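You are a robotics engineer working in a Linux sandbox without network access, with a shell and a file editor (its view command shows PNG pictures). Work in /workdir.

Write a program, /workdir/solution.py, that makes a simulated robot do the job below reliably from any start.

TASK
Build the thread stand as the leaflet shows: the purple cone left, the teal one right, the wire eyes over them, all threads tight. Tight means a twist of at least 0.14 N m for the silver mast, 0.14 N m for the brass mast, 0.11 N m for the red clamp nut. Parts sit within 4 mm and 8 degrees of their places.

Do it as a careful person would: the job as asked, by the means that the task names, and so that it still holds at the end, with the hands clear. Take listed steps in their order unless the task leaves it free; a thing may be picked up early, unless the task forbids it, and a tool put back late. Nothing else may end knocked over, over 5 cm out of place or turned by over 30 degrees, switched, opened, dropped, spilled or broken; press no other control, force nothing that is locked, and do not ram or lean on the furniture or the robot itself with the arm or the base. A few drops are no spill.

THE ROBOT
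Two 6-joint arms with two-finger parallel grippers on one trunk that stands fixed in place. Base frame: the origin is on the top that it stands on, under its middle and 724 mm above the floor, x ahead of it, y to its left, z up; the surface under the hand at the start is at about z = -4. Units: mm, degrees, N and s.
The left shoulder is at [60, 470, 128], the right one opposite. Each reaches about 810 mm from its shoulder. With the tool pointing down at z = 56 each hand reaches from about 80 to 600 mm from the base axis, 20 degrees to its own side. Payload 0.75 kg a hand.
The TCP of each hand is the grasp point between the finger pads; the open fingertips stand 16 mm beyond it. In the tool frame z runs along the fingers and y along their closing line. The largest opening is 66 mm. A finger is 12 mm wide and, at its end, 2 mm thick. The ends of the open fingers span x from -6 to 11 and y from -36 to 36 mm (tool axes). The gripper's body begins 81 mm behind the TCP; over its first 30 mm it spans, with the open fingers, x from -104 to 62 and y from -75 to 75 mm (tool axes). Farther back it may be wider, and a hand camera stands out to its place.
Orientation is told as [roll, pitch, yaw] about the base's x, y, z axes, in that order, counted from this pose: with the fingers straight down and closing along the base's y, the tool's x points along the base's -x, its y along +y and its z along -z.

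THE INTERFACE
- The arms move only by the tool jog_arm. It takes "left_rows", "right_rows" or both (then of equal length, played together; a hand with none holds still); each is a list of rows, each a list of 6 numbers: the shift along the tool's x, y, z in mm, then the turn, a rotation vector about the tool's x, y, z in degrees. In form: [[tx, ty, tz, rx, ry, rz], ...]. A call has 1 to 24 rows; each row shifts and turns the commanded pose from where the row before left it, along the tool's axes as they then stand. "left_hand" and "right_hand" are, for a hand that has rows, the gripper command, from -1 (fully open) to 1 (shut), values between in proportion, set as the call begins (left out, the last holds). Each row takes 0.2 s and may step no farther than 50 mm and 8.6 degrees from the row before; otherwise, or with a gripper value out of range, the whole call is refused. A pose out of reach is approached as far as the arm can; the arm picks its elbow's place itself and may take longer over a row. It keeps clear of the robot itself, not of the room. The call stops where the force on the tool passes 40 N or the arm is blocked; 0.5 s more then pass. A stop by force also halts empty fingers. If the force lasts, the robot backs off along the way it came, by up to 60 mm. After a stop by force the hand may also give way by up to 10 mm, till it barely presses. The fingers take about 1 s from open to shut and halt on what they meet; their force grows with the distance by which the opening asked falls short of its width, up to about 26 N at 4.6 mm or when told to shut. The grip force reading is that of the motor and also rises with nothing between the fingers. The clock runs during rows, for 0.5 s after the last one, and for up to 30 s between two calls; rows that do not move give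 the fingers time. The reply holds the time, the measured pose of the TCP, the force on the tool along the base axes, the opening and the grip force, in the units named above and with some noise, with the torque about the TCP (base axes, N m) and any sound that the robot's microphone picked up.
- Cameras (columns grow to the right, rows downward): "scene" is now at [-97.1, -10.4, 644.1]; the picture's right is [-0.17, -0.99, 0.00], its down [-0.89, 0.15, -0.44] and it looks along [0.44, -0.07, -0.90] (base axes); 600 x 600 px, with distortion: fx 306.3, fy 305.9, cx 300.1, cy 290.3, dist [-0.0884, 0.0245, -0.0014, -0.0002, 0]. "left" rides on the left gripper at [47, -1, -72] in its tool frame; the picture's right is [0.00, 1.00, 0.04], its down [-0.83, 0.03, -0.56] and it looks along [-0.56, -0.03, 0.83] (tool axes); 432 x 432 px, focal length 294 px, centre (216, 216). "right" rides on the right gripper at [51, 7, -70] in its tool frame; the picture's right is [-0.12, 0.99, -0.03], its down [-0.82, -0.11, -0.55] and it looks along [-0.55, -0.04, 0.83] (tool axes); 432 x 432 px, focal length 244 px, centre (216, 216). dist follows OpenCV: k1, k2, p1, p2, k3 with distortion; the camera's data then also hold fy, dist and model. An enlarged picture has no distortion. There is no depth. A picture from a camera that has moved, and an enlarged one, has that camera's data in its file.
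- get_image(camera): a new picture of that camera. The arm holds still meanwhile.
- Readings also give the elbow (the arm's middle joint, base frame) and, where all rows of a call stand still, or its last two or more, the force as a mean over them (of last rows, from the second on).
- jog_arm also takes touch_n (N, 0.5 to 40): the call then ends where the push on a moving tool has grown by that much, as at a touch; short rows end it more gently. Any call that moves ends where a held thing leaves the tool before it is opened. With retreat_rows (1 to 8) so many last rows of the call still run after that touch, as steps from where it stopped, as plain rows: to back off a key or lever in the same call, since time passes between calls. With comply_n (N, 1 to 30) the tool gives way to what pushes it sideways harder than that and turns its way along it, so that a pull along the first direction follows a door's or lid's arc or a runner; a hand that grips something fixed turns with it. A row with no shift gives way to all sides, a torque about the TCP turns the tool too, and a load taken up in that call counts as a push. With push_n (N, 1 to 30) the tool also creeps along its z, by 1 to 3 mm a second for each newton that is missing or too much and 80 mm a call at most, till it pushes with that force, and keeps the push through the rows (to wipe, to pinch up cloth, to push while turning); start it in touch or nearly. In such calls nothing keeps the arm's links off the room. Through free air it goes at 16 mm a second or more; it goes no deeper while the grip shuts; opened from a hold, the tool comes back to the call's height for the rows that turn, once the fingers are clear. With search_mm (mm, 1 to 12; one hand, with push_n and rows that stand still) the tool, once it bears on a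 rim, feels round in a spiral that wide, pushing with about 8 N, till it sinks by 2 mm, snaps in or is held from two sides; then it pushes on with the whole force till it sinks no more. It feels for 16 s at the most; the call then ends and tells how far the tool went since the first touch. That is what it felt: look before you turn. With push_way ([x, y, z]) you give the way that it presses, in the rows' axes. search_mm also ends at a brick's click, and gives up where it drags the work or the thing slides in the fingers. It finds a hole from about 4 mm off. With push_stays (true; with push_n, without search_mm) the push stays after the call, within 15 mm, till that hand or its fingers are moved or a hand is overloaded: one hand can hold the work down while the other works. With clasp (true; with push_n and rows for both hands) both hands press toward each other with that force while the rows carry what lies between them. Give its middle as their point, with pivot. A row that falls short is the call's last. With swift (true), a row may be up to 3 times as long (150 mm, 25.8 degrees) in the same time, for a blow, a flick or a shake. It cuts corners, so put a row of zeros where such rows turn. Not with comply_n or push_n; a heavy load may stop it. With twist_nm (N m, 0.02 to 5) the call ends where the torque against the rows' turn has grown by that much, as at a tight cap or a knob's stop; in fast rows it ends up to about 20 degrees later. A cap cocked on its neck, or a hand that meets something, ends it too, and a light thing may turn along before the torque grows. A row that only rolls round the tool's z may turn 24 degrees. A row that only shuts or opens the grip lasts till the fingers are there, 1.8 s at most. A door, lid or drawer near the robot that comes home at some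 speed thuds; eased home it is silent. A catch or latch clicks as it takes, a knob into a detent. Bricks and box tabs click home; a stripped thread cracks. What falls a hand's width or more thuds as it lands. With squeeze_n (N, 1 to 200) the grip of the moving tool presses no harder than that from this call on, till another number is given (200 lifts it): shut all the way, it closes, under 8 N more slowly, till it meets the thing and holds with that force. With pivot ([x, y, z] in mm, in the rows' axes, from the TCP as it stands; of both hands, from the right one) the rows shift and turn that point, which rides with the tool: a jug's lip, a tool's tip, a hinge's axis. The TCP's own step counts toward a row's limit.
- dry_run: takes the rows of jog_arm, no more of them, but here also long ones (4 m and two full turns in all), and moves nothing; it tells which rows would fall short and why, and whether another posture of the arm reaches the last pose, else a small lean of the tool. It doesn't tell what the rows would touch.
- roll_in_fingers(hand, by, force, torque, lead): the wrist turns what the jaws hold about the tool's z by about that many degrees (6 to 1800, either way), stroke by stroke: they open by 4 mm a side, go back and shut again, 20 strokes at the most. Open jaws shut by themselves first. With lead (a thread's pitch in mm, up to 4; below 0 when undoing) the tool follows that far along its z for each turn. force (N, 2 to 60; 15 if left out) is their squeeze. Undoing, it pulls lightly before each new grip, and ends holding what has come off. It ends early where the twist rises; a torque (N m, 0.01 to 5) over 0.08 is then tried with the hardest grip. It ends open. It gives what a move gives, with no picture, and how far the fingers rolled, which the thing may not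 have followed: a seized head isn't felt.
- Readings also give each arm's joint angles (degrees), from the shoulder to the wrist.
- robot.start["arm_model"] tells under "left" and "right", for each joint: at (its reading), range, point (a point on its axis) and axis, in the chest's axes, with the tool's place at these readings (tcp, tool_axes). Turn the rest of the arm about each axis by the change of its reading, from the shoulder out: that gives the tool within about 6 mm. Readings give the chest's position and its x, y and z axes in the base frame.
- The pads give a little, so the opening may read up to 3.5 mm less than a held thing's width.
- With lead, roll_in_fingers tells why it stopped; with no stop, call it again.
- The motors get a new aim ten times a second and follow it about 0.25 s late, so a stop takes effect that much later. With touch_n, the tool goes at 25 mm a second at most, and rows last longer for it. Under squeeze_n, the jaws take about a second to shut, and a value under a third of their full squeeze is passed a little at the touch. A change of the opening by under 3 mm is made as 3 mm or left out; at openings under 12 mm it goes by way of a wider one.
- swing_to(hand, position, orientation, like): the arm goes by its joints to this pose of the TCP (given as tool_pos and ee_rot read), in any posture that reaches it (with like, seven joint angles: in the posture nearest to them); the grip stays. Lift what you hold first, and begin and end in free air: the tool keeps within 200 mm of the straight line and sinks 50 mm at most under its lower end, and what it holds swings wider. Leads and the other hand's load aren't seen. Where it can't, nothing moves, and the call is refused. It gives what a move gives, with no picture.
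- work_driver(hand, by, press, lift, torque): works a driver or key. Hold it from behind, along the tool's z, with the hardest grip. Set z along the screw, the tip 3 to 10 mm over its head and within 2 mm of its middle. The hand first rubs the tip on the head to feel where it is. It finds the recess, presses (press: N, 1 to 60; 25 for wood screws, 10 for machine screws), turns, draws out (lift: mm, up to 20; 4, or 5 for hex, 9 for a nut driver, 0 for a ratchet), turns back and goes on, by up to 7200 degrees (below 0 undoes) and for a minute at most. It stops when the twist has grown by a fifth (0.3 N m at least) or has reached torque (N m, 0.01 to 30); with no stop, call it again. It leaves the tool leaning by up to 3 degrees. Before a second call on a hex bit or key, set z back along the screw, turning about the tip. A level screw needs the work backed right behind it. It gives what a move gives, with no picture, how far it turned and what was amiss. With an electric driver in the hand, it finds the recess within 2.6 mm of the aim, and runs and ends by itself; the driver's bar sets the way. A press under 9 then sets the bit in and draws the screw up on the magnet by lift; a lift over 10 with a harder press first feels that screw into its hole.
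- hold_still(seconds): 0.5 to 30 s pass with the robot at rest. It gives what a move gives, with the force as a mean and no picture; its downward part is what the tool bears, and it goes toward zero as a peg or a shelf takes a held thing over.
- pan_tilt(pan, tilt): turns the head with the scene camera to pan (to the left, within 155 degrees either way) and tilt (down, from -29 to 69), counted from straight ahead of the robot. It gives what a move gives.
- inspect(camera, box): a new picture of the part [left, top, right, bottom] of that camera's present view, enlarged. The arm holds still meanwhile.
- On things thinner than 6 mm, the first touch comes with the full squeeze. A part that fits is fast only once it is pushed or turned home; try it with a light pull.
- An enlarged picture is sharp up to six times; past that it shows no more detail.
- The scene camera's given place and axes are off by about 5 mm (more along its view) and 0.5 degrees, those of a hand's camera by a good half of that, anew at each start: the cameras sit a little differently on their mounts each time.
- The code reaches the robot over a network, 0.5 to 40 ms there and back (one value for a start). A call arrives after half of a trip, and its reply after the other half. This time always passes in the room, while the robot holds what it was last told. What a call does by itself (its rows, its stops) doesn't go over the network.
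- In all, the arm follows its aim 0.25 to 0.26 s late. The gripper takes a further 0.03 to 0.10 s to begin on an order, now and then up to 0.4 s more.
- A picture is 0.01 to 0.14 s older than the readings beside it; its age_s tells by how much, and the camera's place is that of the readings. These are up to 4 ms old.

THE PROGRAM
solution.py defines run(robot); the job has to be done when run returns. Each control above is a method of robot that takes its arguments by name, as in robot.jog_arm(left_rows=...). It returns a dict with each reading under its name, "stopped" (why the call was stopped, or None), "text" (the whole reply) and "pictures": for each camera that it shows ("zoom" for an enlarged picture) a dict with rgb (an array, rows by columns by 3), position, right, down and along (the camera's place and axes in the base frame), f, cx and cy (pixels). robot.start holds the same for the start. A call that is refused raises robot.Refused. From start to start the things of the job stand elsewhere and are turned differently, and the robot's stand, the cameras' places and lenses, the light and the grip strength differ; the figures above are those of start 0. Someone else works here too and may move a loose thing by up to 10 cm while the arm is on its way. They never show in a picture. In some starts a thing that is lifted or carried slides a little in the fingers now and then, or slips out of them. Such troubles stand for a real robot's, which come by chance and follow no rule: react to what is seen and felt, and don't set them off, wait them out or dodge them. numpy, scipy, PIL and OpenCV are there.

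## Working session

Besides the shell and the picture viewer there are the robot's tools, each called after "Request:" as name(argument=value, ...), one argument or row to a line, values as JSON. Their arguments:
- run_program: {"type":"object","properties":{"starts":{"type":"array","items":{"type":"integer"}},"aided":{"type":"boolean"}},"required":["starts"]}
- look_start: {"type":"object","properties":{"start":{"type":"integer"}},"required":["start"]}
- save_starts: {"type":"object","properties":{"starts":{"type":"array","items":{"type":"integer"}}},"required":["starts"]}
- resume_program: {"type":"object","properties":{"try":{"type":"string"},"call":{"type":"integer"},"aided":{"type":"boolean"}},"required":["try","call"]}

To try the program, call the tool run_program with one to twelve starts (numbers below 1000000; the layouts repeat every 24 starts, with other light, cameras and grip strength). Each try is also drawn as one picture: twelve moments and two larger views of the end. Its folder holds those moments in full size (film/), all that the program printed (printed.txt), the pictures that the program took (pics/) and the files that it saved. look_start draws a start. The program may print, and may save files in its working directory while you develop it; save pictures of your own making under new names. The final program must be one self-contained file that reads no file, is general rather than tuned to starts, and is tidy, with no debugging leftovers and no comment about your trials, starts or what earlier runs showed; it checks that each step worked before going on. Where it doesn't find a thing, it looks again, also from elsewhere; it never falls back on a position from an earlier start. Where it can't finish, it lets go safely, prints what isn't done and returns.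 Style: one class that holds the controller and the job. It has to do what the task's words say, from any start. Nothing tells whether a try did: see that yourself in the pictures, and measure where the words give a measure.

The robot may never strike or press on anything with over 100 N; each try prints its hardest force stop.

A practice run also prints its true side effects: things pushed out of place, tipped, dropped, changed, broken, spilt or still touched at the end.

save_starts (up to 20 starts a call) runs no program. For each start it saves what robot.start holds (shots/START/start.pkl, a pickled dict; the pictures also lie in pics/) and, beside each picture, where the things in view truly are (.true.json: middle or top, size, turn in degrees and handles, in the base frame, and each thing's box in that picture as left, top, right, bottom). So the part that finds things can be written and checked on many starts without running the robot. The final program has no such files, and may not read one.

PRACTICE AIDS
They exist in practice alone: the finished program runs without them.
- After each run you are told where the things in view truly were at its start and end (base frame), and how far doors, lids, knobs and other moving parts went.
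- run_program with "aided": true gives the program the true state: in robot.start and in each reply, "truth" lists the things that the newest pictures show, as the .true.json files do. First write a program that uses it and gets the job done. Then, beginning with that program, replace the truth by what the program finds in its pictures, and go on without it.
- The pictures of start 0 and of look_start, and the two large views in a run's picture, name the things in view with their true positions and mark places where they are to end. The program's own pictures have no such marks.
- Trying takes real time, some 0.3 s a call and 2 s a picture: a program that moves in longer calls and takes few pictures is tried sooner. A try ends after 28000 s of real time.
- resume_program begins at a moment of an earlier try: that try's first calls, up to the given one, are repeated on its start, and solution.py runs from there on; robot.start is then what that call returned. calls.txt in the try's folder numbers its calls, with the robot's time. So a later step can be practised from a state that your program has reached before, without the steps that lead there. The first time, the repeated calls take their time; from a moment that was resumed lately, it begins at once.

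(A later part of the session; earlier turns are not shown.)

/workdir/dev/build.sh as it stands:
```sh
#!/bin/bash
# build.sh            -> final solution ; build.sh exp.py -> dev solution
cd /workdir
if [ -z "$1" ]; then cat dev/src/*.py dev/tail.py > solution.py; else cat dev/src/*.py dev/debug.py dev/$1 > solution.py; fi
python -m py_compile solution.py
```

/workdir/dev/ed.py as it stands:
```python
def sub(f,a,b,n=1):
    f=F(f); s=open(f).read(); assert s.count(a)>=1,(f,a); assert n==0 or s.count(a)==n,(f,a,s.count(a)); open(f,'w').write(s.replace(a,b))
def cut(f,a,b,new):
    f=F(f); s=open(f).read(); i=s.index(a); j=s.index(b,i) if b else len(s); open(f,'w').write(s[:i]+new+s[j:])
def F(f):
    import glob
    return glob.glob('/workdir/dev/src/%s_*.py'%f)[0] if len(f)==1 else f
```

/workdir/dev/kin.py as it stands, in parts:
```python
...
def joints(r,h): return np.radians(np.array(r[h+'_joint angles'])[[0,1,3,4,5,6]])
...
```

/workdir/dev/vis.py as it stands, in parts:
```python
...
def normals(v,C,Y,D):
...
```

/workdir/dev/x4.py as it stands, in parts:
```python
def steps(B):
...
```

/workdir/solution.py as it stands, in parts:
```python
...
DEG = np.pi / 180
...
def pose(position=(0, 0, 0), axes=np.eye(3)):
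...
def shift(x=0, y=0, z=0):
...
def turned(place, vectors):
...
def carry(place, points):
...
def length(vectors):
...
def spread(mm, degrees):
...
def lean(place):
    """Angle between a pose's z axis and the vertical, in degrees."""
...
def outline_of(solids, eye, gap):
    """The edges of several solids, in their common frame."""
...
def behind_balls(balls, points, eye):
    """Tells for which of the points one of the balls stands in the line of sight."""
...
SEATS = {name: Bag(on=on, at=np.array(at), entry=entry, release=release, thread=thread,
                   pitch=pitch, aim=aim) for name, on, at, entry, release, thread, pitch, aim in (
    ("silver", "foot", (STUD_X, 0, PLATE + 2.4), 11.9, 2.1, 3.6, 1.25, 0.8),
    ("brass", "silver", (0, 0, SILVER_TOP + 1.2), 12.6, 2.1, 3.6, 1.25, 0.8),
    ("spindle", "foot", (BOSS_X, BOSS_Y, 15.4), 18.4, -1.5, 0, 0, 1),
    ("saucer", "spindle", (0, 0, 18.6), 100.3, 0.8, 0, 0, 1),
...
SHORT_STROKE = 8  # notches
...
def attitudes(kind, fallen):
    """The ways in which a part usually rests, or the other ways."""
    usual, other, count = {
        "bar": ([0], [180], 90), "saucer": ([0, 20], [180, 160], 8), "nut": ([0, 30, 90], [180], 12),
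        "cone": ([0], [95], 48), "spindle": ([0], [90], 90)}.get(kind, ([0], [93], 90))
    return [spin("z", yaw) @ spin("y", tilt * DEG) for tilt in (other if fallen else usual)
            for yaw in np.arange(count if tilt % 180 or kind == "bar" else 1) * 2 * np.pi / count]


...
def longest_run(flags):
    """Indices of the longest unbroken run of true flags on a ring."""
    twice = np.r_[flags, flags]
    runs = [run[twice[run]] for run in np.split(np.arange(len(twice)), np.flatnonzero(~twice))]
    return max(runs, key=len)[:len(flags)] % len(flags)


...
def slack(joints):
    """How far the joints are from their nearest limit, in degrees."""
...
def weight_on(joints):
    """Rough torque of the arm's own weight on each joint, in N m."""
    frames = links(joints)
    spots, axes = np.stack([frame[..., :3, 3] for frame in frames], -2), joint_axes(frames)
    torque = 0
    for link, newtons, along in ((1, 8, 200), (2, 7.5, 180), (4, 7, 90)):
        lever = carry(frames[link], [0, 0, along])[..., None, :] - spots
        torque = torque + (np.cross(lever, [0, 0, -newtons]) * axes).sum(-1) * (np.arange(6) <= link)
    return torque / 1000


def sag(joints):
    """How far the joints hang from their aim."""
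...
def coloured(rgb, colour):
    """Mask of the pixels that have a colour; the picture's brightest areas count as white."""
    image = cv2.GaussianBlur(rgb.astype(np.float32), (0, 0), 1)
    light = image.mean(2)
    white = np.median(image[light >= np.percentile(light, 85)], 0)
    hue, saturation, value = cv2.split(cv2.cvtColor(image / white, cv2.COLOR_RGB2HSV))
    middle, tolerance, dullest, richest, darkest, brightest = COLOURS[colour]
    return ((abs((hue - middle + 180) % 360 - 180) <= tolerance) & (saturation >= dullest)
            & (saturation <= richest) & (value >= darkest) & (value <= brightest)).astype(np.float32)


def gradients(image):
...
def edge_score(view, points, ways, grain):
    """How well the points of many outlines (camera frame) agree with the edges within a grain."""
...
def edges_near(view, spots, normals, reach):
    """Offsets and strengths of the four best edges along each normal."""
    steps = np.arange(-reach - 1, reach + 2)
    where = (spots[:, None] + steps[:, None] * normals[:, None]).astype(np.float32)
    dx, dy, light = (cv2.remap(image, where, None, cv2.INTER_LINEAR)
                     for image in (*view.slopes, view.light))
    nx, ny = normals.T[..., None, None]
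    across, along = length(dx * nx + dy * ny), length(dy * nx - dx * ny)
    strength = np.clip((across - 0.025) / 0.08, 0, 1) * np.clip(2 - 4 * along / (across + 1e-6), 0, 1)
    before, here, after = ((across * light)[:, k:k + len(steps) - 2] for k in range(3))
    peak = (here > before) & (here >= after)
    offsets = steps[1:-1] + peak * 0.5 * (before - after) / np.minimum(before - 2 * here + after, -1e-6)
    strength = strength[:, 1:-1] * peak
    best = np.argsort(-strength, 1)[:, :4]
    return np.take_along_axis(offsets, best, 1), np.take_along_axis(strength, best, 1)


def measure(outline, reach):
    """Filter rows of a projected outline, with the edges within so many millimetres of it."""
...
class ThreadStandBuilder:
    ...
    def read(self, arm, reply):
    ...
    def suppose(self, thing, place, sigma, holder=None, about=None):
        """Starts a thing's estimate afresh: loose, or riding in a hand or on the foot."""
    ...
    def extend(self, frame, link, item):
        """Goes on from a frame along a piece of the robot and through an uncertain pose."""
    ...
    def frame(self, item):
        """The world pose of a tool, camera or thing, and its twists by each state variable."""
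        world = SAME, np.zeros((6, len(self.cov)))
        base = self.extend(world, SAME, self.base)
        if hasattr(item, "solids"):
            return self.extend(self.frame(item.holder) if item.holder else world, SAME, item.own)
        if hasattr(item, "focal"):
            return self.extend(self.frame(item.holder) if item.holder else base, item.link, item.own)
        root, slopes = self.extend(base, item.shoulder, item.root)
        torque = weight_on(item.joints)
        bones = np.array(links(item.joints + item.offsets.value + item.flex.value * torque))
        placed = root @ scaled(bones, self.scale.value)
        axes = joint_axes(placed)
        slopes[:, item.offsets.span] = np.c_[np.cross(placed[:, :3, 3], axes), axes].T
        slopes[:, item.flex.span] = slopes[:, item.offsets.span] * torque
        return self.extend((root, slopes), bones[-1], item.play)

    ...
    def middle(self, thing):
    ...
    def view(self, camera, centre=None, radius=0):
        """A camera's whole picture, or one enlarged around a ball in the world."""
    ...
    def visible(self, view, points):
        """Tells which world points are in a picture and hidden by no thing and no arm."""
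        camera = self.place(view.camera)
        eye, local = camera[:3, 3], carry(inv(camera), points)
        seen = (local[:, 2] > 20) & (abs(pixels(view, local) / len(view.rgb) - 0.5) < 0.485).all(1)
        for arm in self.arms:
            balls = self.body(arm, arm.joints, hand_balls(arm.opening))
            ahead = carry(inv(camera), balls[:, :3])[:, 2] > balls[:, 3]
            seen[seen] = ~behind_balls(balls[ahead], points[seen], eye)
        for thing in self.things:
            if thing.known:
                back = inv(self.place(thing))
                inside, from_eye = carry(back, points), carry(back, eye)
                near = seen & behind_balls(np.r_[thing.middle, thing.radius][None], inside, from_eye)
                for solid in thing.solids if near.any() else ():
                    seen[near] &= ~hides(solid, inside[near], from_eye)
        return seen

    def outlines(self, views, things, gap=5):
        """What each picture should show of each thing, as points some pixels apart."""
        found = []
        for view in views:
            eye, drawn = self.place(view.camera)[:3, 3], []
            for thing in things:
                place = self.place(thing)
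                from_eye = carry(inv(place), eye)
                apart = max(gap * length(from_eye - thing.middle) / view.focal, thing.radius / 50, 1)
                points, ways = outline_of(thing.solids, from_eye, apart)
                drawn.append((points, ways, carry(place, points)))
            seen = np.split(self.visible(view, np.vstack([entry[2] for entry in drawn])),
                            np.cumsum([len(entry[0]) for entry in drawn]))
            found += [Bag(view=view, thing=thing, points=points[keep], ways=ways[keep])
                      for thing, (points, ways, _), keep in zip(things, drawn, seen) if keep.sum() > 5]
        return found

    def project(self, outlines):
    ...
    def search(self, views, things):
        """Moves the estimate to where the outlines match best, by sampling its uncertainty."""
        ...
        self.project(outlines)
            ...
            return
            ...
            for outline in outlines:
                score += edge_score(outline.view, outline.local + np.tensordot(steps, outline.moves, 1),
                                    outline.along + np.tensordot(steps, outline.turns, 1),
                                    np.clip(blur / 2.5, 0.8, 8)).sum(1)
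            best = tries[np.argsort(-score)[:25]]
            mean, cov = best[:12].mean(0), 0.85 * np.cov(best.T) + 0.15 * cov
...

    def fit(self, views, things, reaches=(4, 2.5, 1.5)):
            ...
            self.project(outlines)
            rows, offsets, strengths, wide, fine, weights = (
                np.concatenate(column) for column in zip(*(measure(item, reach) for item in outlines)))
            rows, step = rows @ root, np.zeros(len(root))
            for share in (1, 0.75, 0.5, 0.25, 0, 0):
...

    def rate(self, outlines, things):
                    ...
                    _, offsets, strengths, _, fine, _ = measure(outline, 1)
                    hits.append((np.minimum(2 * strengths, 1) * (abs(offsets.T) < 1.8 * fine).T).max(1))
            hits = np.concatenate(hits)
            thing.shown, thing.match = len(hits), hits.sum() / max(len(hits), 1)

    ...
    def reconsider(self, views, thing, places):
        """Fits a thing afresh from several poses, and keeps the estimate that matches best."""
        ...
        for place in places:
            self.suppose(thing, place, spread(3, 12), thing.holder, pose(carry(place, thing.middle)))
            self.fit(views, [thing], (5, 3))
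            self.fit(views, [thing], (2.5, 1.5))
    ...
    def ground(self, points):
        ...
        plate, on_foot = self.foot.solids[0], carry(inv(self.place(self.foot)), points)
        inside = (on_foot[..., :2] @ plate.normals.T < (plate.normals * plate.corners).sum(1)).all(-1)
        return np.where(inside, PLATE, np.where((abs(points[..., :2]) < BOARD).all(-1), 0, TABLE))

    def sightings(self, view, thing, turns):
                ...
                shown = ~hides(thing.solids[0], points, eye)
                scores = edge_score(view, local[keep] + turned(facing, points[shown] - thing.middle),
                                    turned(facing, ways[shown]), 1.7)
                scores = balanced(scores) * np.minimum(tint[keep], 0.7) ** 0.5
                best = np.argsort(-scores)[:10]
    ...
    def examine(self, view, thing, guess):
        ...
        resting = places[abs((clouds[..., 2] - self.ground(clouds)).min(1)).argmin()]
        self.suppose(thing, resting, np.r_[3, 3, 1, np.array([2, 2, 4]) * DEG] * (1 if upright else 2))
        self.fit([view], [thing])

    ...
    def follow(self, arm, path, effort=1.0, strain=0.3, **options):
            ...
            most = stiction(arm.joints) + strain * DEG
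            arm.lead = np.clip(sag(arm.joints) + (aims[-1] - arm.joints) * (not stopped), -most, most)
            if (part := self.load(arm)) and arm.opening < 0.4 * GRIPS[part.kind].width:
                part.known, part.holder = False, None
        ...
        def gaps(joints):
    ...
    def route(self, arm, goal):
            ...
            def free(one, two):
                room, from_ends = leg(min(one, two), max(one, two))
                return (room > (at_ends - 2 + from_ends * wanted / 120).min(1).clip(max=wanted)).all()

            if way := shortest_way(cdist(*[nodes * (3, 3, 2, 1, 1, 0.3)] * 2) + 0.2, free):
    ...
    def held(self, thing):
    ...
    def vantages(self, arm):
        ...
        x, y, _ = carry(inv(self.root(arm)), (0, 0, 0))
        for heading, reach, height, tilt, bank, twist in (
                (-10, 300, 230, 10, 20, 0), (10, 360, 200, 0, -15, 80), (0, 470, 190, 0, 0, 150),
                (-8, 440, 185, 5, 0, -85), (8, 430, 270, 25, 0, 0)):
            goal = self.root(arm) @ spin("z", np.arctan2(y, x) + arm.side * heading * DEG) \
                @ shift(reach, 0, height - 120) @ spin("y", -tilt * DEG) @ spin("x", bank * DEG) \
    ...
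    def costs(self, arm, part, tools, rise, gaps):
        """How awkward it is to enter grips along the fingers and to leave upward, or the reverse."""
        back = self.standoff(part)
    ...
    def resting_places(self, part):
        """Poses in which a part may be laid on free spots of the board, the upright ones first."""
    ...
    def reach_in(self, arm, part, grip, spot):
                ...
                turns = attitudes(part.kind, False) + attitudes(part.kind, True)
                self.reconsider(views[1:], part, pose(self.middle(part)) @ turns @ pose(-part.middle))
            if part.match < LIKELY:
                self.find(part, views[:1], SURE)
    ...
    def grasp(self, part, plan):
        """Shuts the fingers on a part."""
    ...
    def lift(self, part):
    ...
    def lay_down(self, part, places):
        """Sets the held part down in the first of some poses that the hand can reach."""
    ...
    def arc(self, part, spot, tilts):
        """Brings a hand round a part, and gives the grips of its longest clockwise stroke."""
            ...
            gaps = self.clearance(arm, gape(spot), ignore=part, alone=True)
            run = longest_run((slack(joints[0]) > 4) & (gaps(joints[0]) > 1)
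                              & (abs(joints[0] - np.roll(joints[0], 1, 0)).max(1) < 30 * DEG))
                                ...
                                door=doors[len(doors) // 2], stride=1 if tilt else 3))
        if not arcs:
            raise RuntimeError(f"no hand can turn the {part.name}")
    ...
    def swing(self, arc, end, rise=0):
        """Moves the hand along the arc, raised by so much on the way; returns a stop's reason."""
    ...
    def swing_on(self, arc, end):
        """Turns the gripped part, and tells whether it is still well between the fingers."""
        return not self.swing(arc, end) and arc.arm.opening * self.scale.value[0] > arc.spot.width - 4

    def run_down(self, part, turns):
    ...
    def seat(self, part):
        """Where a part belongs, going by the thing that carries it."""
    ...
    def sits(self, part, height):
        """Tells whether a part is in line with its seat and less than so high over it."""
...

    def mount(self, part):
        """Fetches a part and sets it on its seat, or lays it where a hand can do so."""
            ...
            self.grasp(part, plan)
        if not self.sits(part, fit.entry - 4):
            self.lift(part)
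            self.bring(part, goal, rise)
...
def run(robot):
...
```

```bash
cd /workdir && python - <<'E'
exec(open('dev/ed.py').read())
sub('a','''        "bar": ([0], [180], 90), "saucer": ([0, 20], [180, 160], 8), "nut": ([0, 30, 90], [180], 12),
        "cone": ([0], [95], 48), "spindle": ([0], [90], 90)}.get(kind, ([0], [93], 90))
''','''        "silver": ([0], [93], 90), "brass": ([0], [93], 90), "spindle": ([0], [90], 90),
        "saucer": ([0, 20], [180, 160], 8), "cone": ([0], [95], 48), "bar": ([0], [180], 90),
        "nut": ([0, 30, 90], [180], 12)}[kind]
''')
sub('a','''        torque = torque + (np.cross(lever, [0, 0, -newtons]) * axes).sum(-1) * (np.arange(6) <= link)
''','''        torque += (np.cross(lever, [0, 0, -newtons]) * axes).sum(-1) * (np.arange(6) <= link)
''')
sub('a','''    return ((abs((hue - middle + 180) % 360 - 180) <= tolerance) & (saturation >= dullest)
            & (saturation <= richest) & (value >= darkest) & (value <= brightest)).astype(np.float32)
''','''    return ((abs((hue - middle + 180) % 360 - 180) <= tolerance)
            & (saturation >= dullest) & (saturation <= richest)
            & (value >= darkest) & (value <= brightest)).astype(np.float32)
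''')
sub('a','''    strength = np.clip((across - 0.025) / 0.08, 0, 1) * np.clip(2 - 4 * along / (across + 1e-6), 0, 1)
''','''    strength = ((across - 0.025) / 0.08).clip(0, 1) * (2 - 4 * along / (across + 1e-6)).clip(0, 1)
''')
sub('a','''    offsets = steps[1:-1] + peak * 0.5 * (before - after) / np.minimum(before - 2 * here + after, -1e-6)
''','''    bend = np.minimum(before - 2 * here + after, -1e-6)
    offsets = steps[1:-1] + peak * 0.5 * (before - after) / bend
''')
sub('a','''    runs = [run[twice[run]] for run in np.split(np.arange(len(twice)), np.flatnonzero(~twice))]
    return max(runs, key=len)[:len(flags)] % len(flags)
''','''    pieces = np.split(np.arange(len(twice)), np.flatnonzero(~twice))
    return max((piece[twice[piece]] for piece in pieces), key=len)[:len(flags)] % len(flags)
''')
sub('b','''            return self.extend(self.frame(item.holder) if item.holder else base, item.link, item.own)
''','''            mount = self.frame(item.holder) if item.holder else base
            return self.extend(mount, item.link, item.own)
''')
sub('c','''                near = seen & behind_balls(np.r_[thing.middle, thing.radius][None], inside, from_eye)
''','''                ball = np.r_[thing.middle, thing.radius]
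                near = seen & behind_balls(ball[None], inside, from_eye)
''')
sub('c','''                apart = max(gap * length(from_eye - thing.middle) / view.focal, thing.radius / 50, 1)
                points, ways = outline_of(thing.solids, from_eye, apart)
''','''                apart = gap * length(from_eye - thing.middle) / view.focal
                points, ways = outline_of(thing.solids, from_eye, max(apart, thing.radius / 50, 1))
''')
sub('c','''                      for thing, (points, ways, _), keep in zip(things, drawn, seen) if keep.sum() > 5]
''','''                      for thing, (points, ways, _), keep in zip(things, drawn, seen)
                      if keep.sum() > 5]
''')
sub('c','''                score += edge_score(outline.view, outline.local + np.tensordot(steps, outline.moves, 1),
                                    outline.along + np.tensordot(steps, outline.turns, 1),
                                    np.clip(blur / 2.5, 0.8, 8)).sum(1)
''','''                points = outline.local + np.tensordot(steps, outline.moves, 1)
                ways = outline.along + np.tensordot(steps, outline.turns, 1)
                score += edge_score(outline.view, points, ways, np.clip(blur / 2.5, 0.8, 8)).sum(1)
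''')
sub('c','''            rows, offsets, strengths, wide, fine, weights = (
                np.concatenate(column) for column in zip(*(measure(item, reach) for item in outlines)))
''','''            columns = zip(*(measure(outline, reach) for outline in outlines))
            rows, offsets, strengths, wide, fine, weights = map(np.concatenate, columns)
''')
sub('c','''                    hits.append((np.minimum(2 * strengths, 1) * (abs(offsets.T) < 1.8 * fine).T).max(1))
''','''                    close = abs(offsets) < 1.8 * fine[:, None]
                    hits.append((np.minimum(2 * strengths, 1) * close).max(1))
''')
sub('c','''            self.suppose(thing, place, spread(3, 12), thing.holder, pose(carry(place, thing.middle)))
''','''            centre = pose(carry(place, thing.middle))
            self.suppose(thing, place, spread(3, 12), thing.holder, centre)
''')
sub('c','''        inside = (on_foot[..., :2] @ plate.normals.T < (plate.normals * plate.corners).sum(1)).all(-1)
''','''        levels = (plate.normals * plate.corners).sum(1)
        inside = (on_foot[..., :2] @ plate.normals.T < levels).all(-1)
''')
sub('c','''                scores = edge_score(view, local[keep] + turned(facing, points[shown] - thing.middle),
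                                    turned(facing, ways[shown]), 1.7)
''','''                points = local[keep] + turned(facing, points[shown] - thing.middle)
                scores = edge_score(view, points, turned(facing, ways[shown]), 1.7)
''')
sub('c','''        self.suppose(thing, resting, np.r_[3, 3, 1, np.array([2, 2, 4]) * DEG] * (1 if upright else 2))
''','''        self.suppose(thing, resting, spread(1, 2) * (3, 3, 1, 1, 1, 2) * (1 if upright else 2))
''')
sub('d','''            arm.lead = np.clip(sag(arm.joints) + (aims[-1] - arm.joints) * (not stopped), -most, most)
''','''            lag = 0 if stopped else aims[-1] - arm.joints
            arm.lead = np.clip(sag(arm.joints) + lag, -most, most)
''')
sub('d','''                return (room > (at_ends - 2 + from_ends * wanted / 120).min(1).clip(max=wanted)).all()
''','''                needed = (at_ends - 2 + from_ends * wanted / 120).min(1).clip(max=wanted)
                return (room > needed).all()
''')
sub('d','for heading, reach, height, tilt, bank, twist in','for bearing, reach, height, tilt, bank, twist in')
sub('d','arm.side * heading * DEG','arm.side * bearing * DEG')
sub('e','''"""How awkward it is to enter grips along the fingers and to leave upward, or the reverse."""''','''"""How awkward it is to enter grips along the fingers and leave upward, or the reverse."""''')
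sub('e','''                self.reconsider(views[1:], part, pose(self.middle(part)) @ turns @ pose(-part.middle))
''','''                places = pose(self.middle(part)) @ turns @ pose(-part.middle)
                self.reconsider(views[1:], part, places)
''')
sub('e','''        return not self.swing(arc, end) and arc.arm.opening * self.scale.value[0] > arc.spot.width - 4
''','''        stopped = self.swing(arc, end)
        return not stopped and arc.arm.opening * self.scale.value[0] > arc.spot.width - 4
''')
cut('e','''    def mount(self, part):''','''        if not self.sits(part, fit.entry - 4):
            self.lift''','''    def restage(self, part, goal, rise):
        """Stands a part up or lays it elsewhere, so that a hand can then take it to a goal."""
        start = self.place(part)
        for place in self.resting_places(part):
            plan = self.plan(part, start, place)
            if plan and (lean(place) < lean(start) - 60 or self.plan(part, place, goal, rise)):
                self.grasp(part, plan)
                self.lift(part)
                self.lay_down(part, [place])
                return
        raise RuntimeError(f"no hand can take the {part.name} to its seat")

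    def mount(self, part):
        """Fetches a part and sets it on its seat, or lays it where a hand can do so."""
        fit = SEATS[part.kind]
        goal, rise = self.seat(part) @ shift(z=fit.release), fit.entry - fit.release
        if not self.held(part):
            if not (plan := self.plan(part, self.place(part), goal, rise)):
                self.restage(part, goal, rise)
                return
            self.grasp(part, plan)
''')
cut('e','''            run = longest_run(''','''        if not arcs:''','''            span = longest_run((slack(joints[0]) > 4) & (gaps(joints[0]) > 1)
                               & (abs(joints[0] - np.roll(joints[0], 1, 0)).max(1) < 30 * DEG))
            doors = np.flatnonzero((slack(joints[1]) > -2)[span] & (gaps(joints[1]) > 1)[span])
            if len(span) > SHORT_STROKE and len(doors):
                arcs.append(Bag(score=len(span) - tilt / 4, arm=arm, spot=spot, grips=options[span],
                                door=doors[len(doors) // 2], stride=1 if tilt else 3))
''')
E
dev/build.sh && awk 'length>100' solution.py | wc -l; cp solution.py dev/final_candidate1.py; tail -25 solution.py
```

```text
0
        for arm in self.arms:
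            self.park(arm)
        for part in self.parts:
            if part.holder is self.foot and part.kind == "cone":
                self.doubt(part.own, spread(1, 1))
                self.check_stand(part)
        if self.bar.holder is self.foot and abs(self.skew()) > 8:
            print("Not done: the wire eyes are not over the cones.")

    def build(self):
        """Fits the parts in the leaflet's order, and says what isn't done."""
        if self.attempt(self.survey) or self.attempt(self.survey):
            for part in self.parts:
                if not self.install(part):
                    break
            if not self.attempt(self.finish):
                self.attempt(self.back_off)
                self.attempt(self.finish)
        for part in self.parts:
            if not self.done(part):
                print(f"Not done: the {part.name} is not fast in its place.")


def run(robot):
    ThreadStandBuilder(robot).build()
```

Request:
run_program(
  starts=[93,102,96,98,100,111],
)

```text
start 93: the program ran to its end; ended at 1141 s after 1122 calls; force stops 0; side effects: none; picture: runs/037_start93/film.png
truly, at the start (base frame, mm): thread guide bar middle [132.0, -27.0, 11.0], turned 86.0 degrees; wooden spindle middle [138.0, 128.0, 64.0], turned 61.0 degrees; cone saucer middle [284.0, 287.0, 7.0], turned 24.0 degrees; purple serger cone middle [225.0, 181.0, 55.0], turned 50.0 degrees; wooden spindle middle [130.0, -213.0, 64.0], turned 166.0 degrees; cone saucer middle [177.0, -352.0, 12.0], turned 43.0 degrees; teal serger cone middle [263.0, -282.0, 55.0], turned -127.0 degrees; silver mast middle [301.0, -198.0, 63.0], turned 107.0 degrees; brass mast middle [308.0, 105.0, 64.0], turned -47.0 degrees; red clamp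 nut middle [251.0, -336.0, 14.0], turned 0.0 degrees; thread stand foot middle [264.0, -46.0, 22.0], turned -91.0 degrees; thread stand parts board middle [219.0, -45.0, 9.0], turned -91.0 degrees; leaflet middle [457.0, -410.0, 127.0], turned -91.0 degrees; iron heat dial middle [719.0, -52.0, 236.0], turned to 0.0 degrees (shut 0.0, open 270.0); iron middle [719.0, -37.0, 232.0], turned -91.0 degrees
truly, at the end (base frame, mm): thread guide bar middle [271.0, -52.0, 223.0], turned -98.0 degrees; wooden spindle middle [243.0, 9.0, 80.0], turned 38.0 degrees; cone saucer middle [243.0, 8.0, 46.0], turned -142.0 degrees; purple serger cone middle [244.0, 8.0, 93.0], turned 23.0 degrees; wooden spindle middle [230.0, -104.0, 80.0], turned 169.0 degrees; cone saucer middle [230.0, -104.0, 46.0], turned -90.0 degrees; teal serger cone middle [231.0, -103.0, 93.0], turned -92.0 degrees; silver mast middle [297.0, -55.0, 78.0], turned -82.0 degrees; brass mast middle [297.0, -55.0, 182.0], turned 112.0 degrees; red clamp nut middle [297.0, -55.0, 238.0], turned 71.0 degrees; leaflet middle [457.0, -410.0, 127.0], turned -91.0 degrees; orange t-shirt middle [225.0, -711.0, 20.0], its own corners (two of the hem, then the upper outer ends) [[243.0, -719.0, -5.0], [210.0, -660.0, -5.0], [189.0, -623.0, -1.0], [289.0, -785.0, -5.0]], the middle of its top edge [227.0, -596.0, -5.0], 24% lying open; thread stand foot middle [262.0, -51.0, 22.0], turned -97.0 degrees; thread stand parts board middle [219.0, -45.0, 9.0], turned -91.0 degrees
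truly, parts that move: iron heat dial turns from 0 (shut) to 270 (open) degrees: 0 at the start, 0 to 0 on the way, 0 at the end

start 102: the program ran to its end; ended at 1387 s after 1261 calls; force stops 0; side effects: none; picture: runs/037_start102/film.png
truly, at the start (base frame, mm): thread guide bar middle [155.0, -10.0, 13.0], turned 99.0 degrees; wooden spindle middle [111.0, 153.0, 68.0], turned -79.0 degrees; cone saucer middle [241.0, 284.0, 14.0], turned 93.0 degrees; purple serger cone middle [228.0, 168.0, 59.0], turned -168.0 degrees; wooden spindle middle [176.0, -189.0, 68.0], turned -90.0 degrees; cone saucer middle [225.0, -345.0, 9.0], turned 161.0 degrees; teal serger cone middle [328.0, -238.0, 59.0], turned -70.0 degrees; silver mast middle [344.0, -109.0, 66.0], turned 105.0 degrees; brass mast middle [297.0, 145.0, 67.0], turned -68.0 degrees; red clamp nut middle [351.0, 154.0, 10.0], turned -175.0 degrees; thread stand foot middle [274.0, 6.0, 25.0], turned -79.0 degrees; thread stand parts board middle [229.0, -2.0, 11.0], turned -79.0 degrees; iron heat dial middle [720.0, 95.0, 239.0], turned to 0.0 degrees (shut 0.0, open 270.0); leaflet middle [546.0, -301.0, 128.0], turned -81.0 degrees; iron middle [716.0, 110.0, 235.0], turned -79.0 degrees
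truly, at the end (base frame, mm): thread guide bar middle [292.0, 13.0, 230.0], turned -81.0 degrees; cone saucer middle [249.0, 63.0, 49.0], turned 162.0 degrees; purple serger cone middle [250.0, 62.0, 97.0], turned -180.0 degrees; wooden spindle middle [269.0, -50.0, 83.0], turned -61.0 degrees; cone saucer middle [270.0, -51.0, 49.0], turned -47.0 degrees; teal serger cone middle [268.0, -50.0, 97.0], turned -8.0 degrees; silver mast middle [320.0, 17.0, 82.0], turned 168.0 degrees; brass mast middle [320.0, 17.0, 187.0], turned 10.0 degrees; red clamp nut middle [320.0, 17.0, 245.0], turned -71.0 degrees; leaflet middle [546.0, -301.0, 128.0], turned -81.0 degrees; orange t-shirt middle [374.0, -653.0, 22.0], its own corners (two of the hem, then the upper outer ends) [[393.0, -657.0, -3.0], [349.0, -606.0, -3.0], [321.0, -574.0, 1.0], [453.0, -712.0, -3.0]], the middle of its top edge [352.0, -540.0, -3.0], 24% lying open
truly, parts that move: iron heat dial turns from 0 (shut) to 270 (open) degrees: 0 at the start, 0 to 0 on the way, 0 at the end

start 96: the program ran to its end; ended at 1390 s after 1328 calls; force stops 0; side effects: none; picture: runs/037_start96/film.png
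truly, at the start (base frame, mm): thread guide bar middle [148.0, -37.0, 13.0], turned 90.0 degrees; wooden spindle middle [150.0, 135.0, 67.0], turned 101.0 degrees; cone saucer middle [173.0, 233.0, 14.0], turned 70.0 degrees; purple serger cone middle [346.0, 271.0, 58.0], turned -178.0 degrees; wooden spindle middle [148.0, -208.0, 67.0], turned -121.0 degrees; cone saucer middle [189.0, -335.0, 14.0], turned 56.0 degrees; teal serger cone middle [276.0, -439.0, 15.0], turned 159.0 degrees; silver mast middle [304.0, -214.0, 65.0], turned 180.0 degrees; brass mast middle [333.0, 130.0, 66.0], turned -40.0 degrees; red clamp nut middle [151.0, -153.0, 16.0], turned 109.0 degrees; thread stand foot middle [280.0, -38.0, 24.0], turned -90.0 degrees; thread stand parts board middle [235.0, -37.0, 11.0], turned -90.0 degrees; leaflet middle [479.0, -399.0, 128.0], turned -90.0 degrees; iron heat dial middle [735.0, -36.0, 233.0], turned to 0.0 degrees (shut 0.0, open 270.0); iron middle [735.0, -21.0, 230.0], turned -90.0 degrees; ironing board middle [733.0, -331.0, -286.0], turned -90.0 degrees
truly, at the end (base frame, mm): thread guide bar middle [291.0, -41.0, 226.0], turned -93.0 degrees; cone saucer middle [259.0, 18.0, 48.0], turned 130.0 degrees; purple serger cone middle [260.0, 19.0, 96.0], turned 130.0 degrees; cone saucer middle [253.0, -96.0, 48.0], turned 4.0 degrees; teal serger cone middle [252.0, -96.0, 96.0], turned 108.0 degrees; silver mast middle [318.0, -42.0, 81.0], turned 81.0 degrees; brass mast middle [318.0, -42.0, 184.0], turned 179.0 degrees; red clamp nut middle [318.0, -42.0, 241.0], turned -22.0 degrees; leaflet middle [479.0, -399.0, 128.0], turned -90.0 degrees; orange t-shirt middle [252.0, -703.0, 21.0], its own corners (two of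 the hem, then the upper outer ends) [[270.0, -712.0, -3.0], [236.0, -653.0, -3.0], [214.0, -616.0, 1.0], [318.0, -777.0, -4.0]], the middle of its top edge [254.0, -585.0, -3.0], 24% lying open; thread stand foot middle [282.0, -40.0, 24.0], turned -92.0 degrees; thread stand parts board middle [235.0, -38.0, 11.0], turned -90.0 degrees
truly, parts that move: iron heat dial turns from 0 (shut) to 270 (open) degrees: 0 at the start, 0 to 0 on the way, 0 at the end

start 98: the program ran to its end; ended at 1293 s after 1179 calls; force stops 0; side effects: none; picture: runs/037_start98/film.png
truly, at the start (base frame, mm): thread guide bar middle [141.0, -95.0, 15.0], turned 102.0 degrees; wooden spindle middle [75.0, 82.0, 71.0], turned 73.0 degrees; cone saucer middle [187.0, 259.0, 15.0], turned -147.0 degrees; purple serger cone middle [195.0, 72.0, 62.0], turned 121.0 degrees; wooden spindle middle [185.0, -268.0, 71.0], turned 128.0 degrees; cone saucer middle [202.0, -330.0, 16.0], turned 50.0 degrees; teal serger cone middle [377.0, -314.0, 62.0], turned -160.0 degrees; silver mast middle [294.0, 89.0, 70.0], turned 43.0 degrees; brass mast middle [344.0, -186.0, 71.0], turned 105.0 degrees; red clamp nut middle [313.0, -358.0, 18.0], turned 90.0 degrees; leaflet middle [555.0, -347.0, 130.0], turned -75.0 degrees; thread stand foot middle [274.0, -61.0, 27.0], turned -76.0 degrees; thread stand parts board middle [228.0, -73.0, 13.0], turned -76.0 degrees
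truly, at the end (base frame, mm): thread guide bar middle [282.0, -59.0, 237.0], turned -78.0 degrees; wooden spindle middle [234.0, -11.0, 87.0], turned 91.0 degrees; cone saucer middle [234.0, -11.0, 52.0], turned 154.0 degrees; purple serger cone middle [233.0, -11.0, 101.0], turned 119.0 degrees; wooden spindle middle [261.0, -126.0, 87.0], turned 176.0 degrees; cone saucer middle [261.0, -126.0, 52.0], turned 52.0 degrees; teal serger cone middle [260.0, -126.0, 101.0], turned -84.0 degrees; silver mast middle [310.0, -54.0, 85.0], turned -43.0 degrees; brass mast middle [310.0, -54.0, 194.0], turned 27.0 degrees; red clamp nut middle [310.0, -54.0, 253.0], turned 19.0 degrees; leaflet middle [555.0, -347.0, 130.0], turned -75.0 degrees; thread stand foot middle [274.0, -63.0, 27.0], turned -77.0 degrees; thread stand parts board middle [228.0, -73.0, 13.0], turned -76.0 degrees; orange t-shirt middle [411.0, -714.0, 23.0], its own corners (two of the hem, then the upper outer ends) [[430.0, -717.0, -2.0], [383.0, -669.0, -2.0], [353.0, -639.0, 2.0], [493.0, -768.0, -2.0]], the middle of its top edge [383.0, -603.0, -1.0], 24% lying open
truly, parts that move: iron heat dial turns from 0 (shut) to 270 (open) degrees: 0 at the start, 0 to 0 on the way, 0 at the end
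Mishap: the clamp nut is not where it was.

start 100: the program ran to its end; ended at 1397 s after 1281 calls; force stops 0; side effects: none; picture: runs/037_start100/film.png
truly, at the start (base frame, mm): thread guide bar middle [142.0, -40.0, 14.0], turned 103.0 degrees; wooden spindle middle [119.0, 138.0, 70.0], turned -51.0 degrees; cone saucer middle [112.0, 248.0, 15.0], turned -145.0 degrees; purple serger cone middle [251.0, -221.0, 60.0], turned -116.0 degrees; wooden spindle middle [150.0, -212.0, 70.0], turned 151.0 degrees; cone saucer middle [192.0, -370.0, 11.0], turned -30.0 degrees; teal serger cone middle [242.0, 294.0, 60.0], turned -95.0 degrees; silver mast middle [294.0, 153.0, 68.0], turned 52.0 degrees; brass mast middle [323.0, -177.0, 69.0], turned -158.0 degrees; red clamp nut middle [214.0, -173.0, 18.0], turned -98.0 degrees; thread stand foot middle [268.0, -25.0, 26.0], turned -85.0 degrees; thread stand parts board middle [222.0, -29.0, 12.0], turned -85.0 degrees; leaflet middle [499.0, -366.0, 129.0], turned -85.0 degrees; iron middle [718.0, 35.0, 238.0], turned -85.0 degrees; iron heat dial middle [720.0, 19.0, 241.0], turned to 0.0 degrees (shut 0.0, open 270.0)
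truly, at the end (base frame, mm): thread guide bar middle [278.0, -26.0, 233.0], turned -87.0 degrees; cone saucer middle [239.0, 30.0, 51.0], turned -111.0 degrees; purple serger cone middle [240.0, 31.0, 99.0], turned -138.0 degrees; cone saucer middle [247.0, -87.0, 51.0], turned -111.0 degrees; teal serger cone middle [248.0, -86.0, 99.0], turned -83.0 degrees; silver mast middle [306.0, -25.0, 84.0], turned -149.0 degrees; brass mast middle [306.0, -25.0, 190.0], turned 8.0 degrees; red clamp nut middle [306.0, -25.0, 248.0], turned 144.0 degrees; leaflet middle [499.0, -366.0, 129.0], turned -85.0 degrees; orange t-shirt middle [302.0, -690.0, 23.0], its own corners (two of the hem, then the upper outer ends) [[321.0, -697.0, -2.0], [282.0, -641.0, -2.0], [257.0, -607.0, 2.0], [374.0, -757.0, -2.0]], the middle of its top edge [292.0, -576.0, -2.0], 24% lying open; thread stand foot middle [270.0, -27.0, 26.0], turned -87.0 degrees; thread stand parts board middle [222.0, -29.0, 12.0], turned -85.0 degrees
truly, parts that move: iron heat dial turns from 0 (shut) to 270 (open) degrees: 0 at the start, 0 to 0 on the way, 0 at the end
Mishap: the saucer is not where it was.

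start 111: the program ran to its end; ended at 1480 s after 1332 calls; force stops 0; side effects: none; picture: runs/037_start111/film.png
truly, at the start (base frame, mm): thread guide bar middle [194.0, -80.0, 9.0], turned -83.0 degrees; wooden spindle middle [182.0, 93.0, 63.0], turned -34.0 degrees; cone saucer middle [374.0, 166.0, 10.0], turned 118.0 degrees; purple serger cone middle [357.0, -356.0, 54.0], turned -156.0 degrees; wooden spindle middle [208.0, -252.0, 63.0], turned -86.0 degrees; cone saucer middle [265.0, -364.0, 10.0], turned -15.0 degrees; teal serger cone middle [198.0, 217.0, 54.0], turned -108.0 degrees; silver mast middle [379.0, -220.0, 62.0], turned 128.0 degrees; brass mast middle [367.0, 99.0, 63.0], turned 56.0 degrees; red clamp nut middle [136.0, -227.0, 4.0], turned -88.0 degrees; thread stand foot middle [327.0, -70.0, 21.0], turned -86.0 degrees; thread stand parts board middle [281.0, -73.0, 7.0], turned -86.0 degrees; leaflet middle [560.0, -381.0, 124.0], turned -85.0 degrees
truly, at the end (base frame, mm): thread guide bar middle [335.0, -69.0, 224.0], turned -86.0 degrees; cone saucer middle [297.0, -15.0, 45.0], turned 177.0 degrees; purple serger cone middle [297.0, -15.0, 93.0], turned -165.0 degrees; cone saucer middle [304.0, -129.0, 45.0], turned -46.0 degrees; teal serger cone middle [303.0, -130.0, 93.0], turned -114.0 degrees; silver mast middle [362.0, -68.0, 77.0], turned -103.0 degrees; brass mast middle [362.0, -68.0, 182.0], turned 152.0 degrees; red clamp nut middle [362.0, -68.0, 239.0], turned 172.0 degrees; leaflet middle [560.0, -381.0, 124.0], turned -85.0 degrees; thread stand parts board middle [281.0, -73.0, 7.0], turned -86.0 degrees; thread stand foot middle [327.0, -70.0, 21.0], turned -86.0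 degrees; orange t-shirt middle [352.0, -736.0, 18.0], its own corners (two of the hem, then the upper outer ends) [[370.0, -742.0, -7.0], [332.0, -686.0, -7.0], [308.0, -652.0, -3.0], [423.0, -803.0, -7.0]], the middle of its top edge [343.0, -621.0, -7.0], 24% lying open
truly, parts that move: iron heat dial turns from 0 (shut) to 270 (open) degrees: 0 at the start, 0 to 0 on the way, 0 at the end
```

```bash
cd /workdir; cmp solution.py dev/final_candidate1.py && echo same; wc -l solution.py; ls runs | tail -12; ls runs/037_start93; free -m
```

```text
same
1778 solution.py
035_start507
035_start508
035_start509
035_start510
035_start69
036_start68
037_start100
037_start102
037_start111
037_start93
037_start96
037_start98
calls.txt
film
film.png
pics
printed.txt
solution.py
               total        used        free      shared  buff/cache   available
Mem:            3984         386        3470          13         393        3598
Swap:              0           0           0
```

```bash
cd /workdir; for s in 93 102 96 98 100 111; do echo "== $s"; cat runs/037_start$s/printed.txt | tail -15; done
```

```text
== 93
== 102
== 96
== 98
Mishap: the clamp nut is not where it was.
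== 100
Mishap: the saucer is not where it was.
== 111
```

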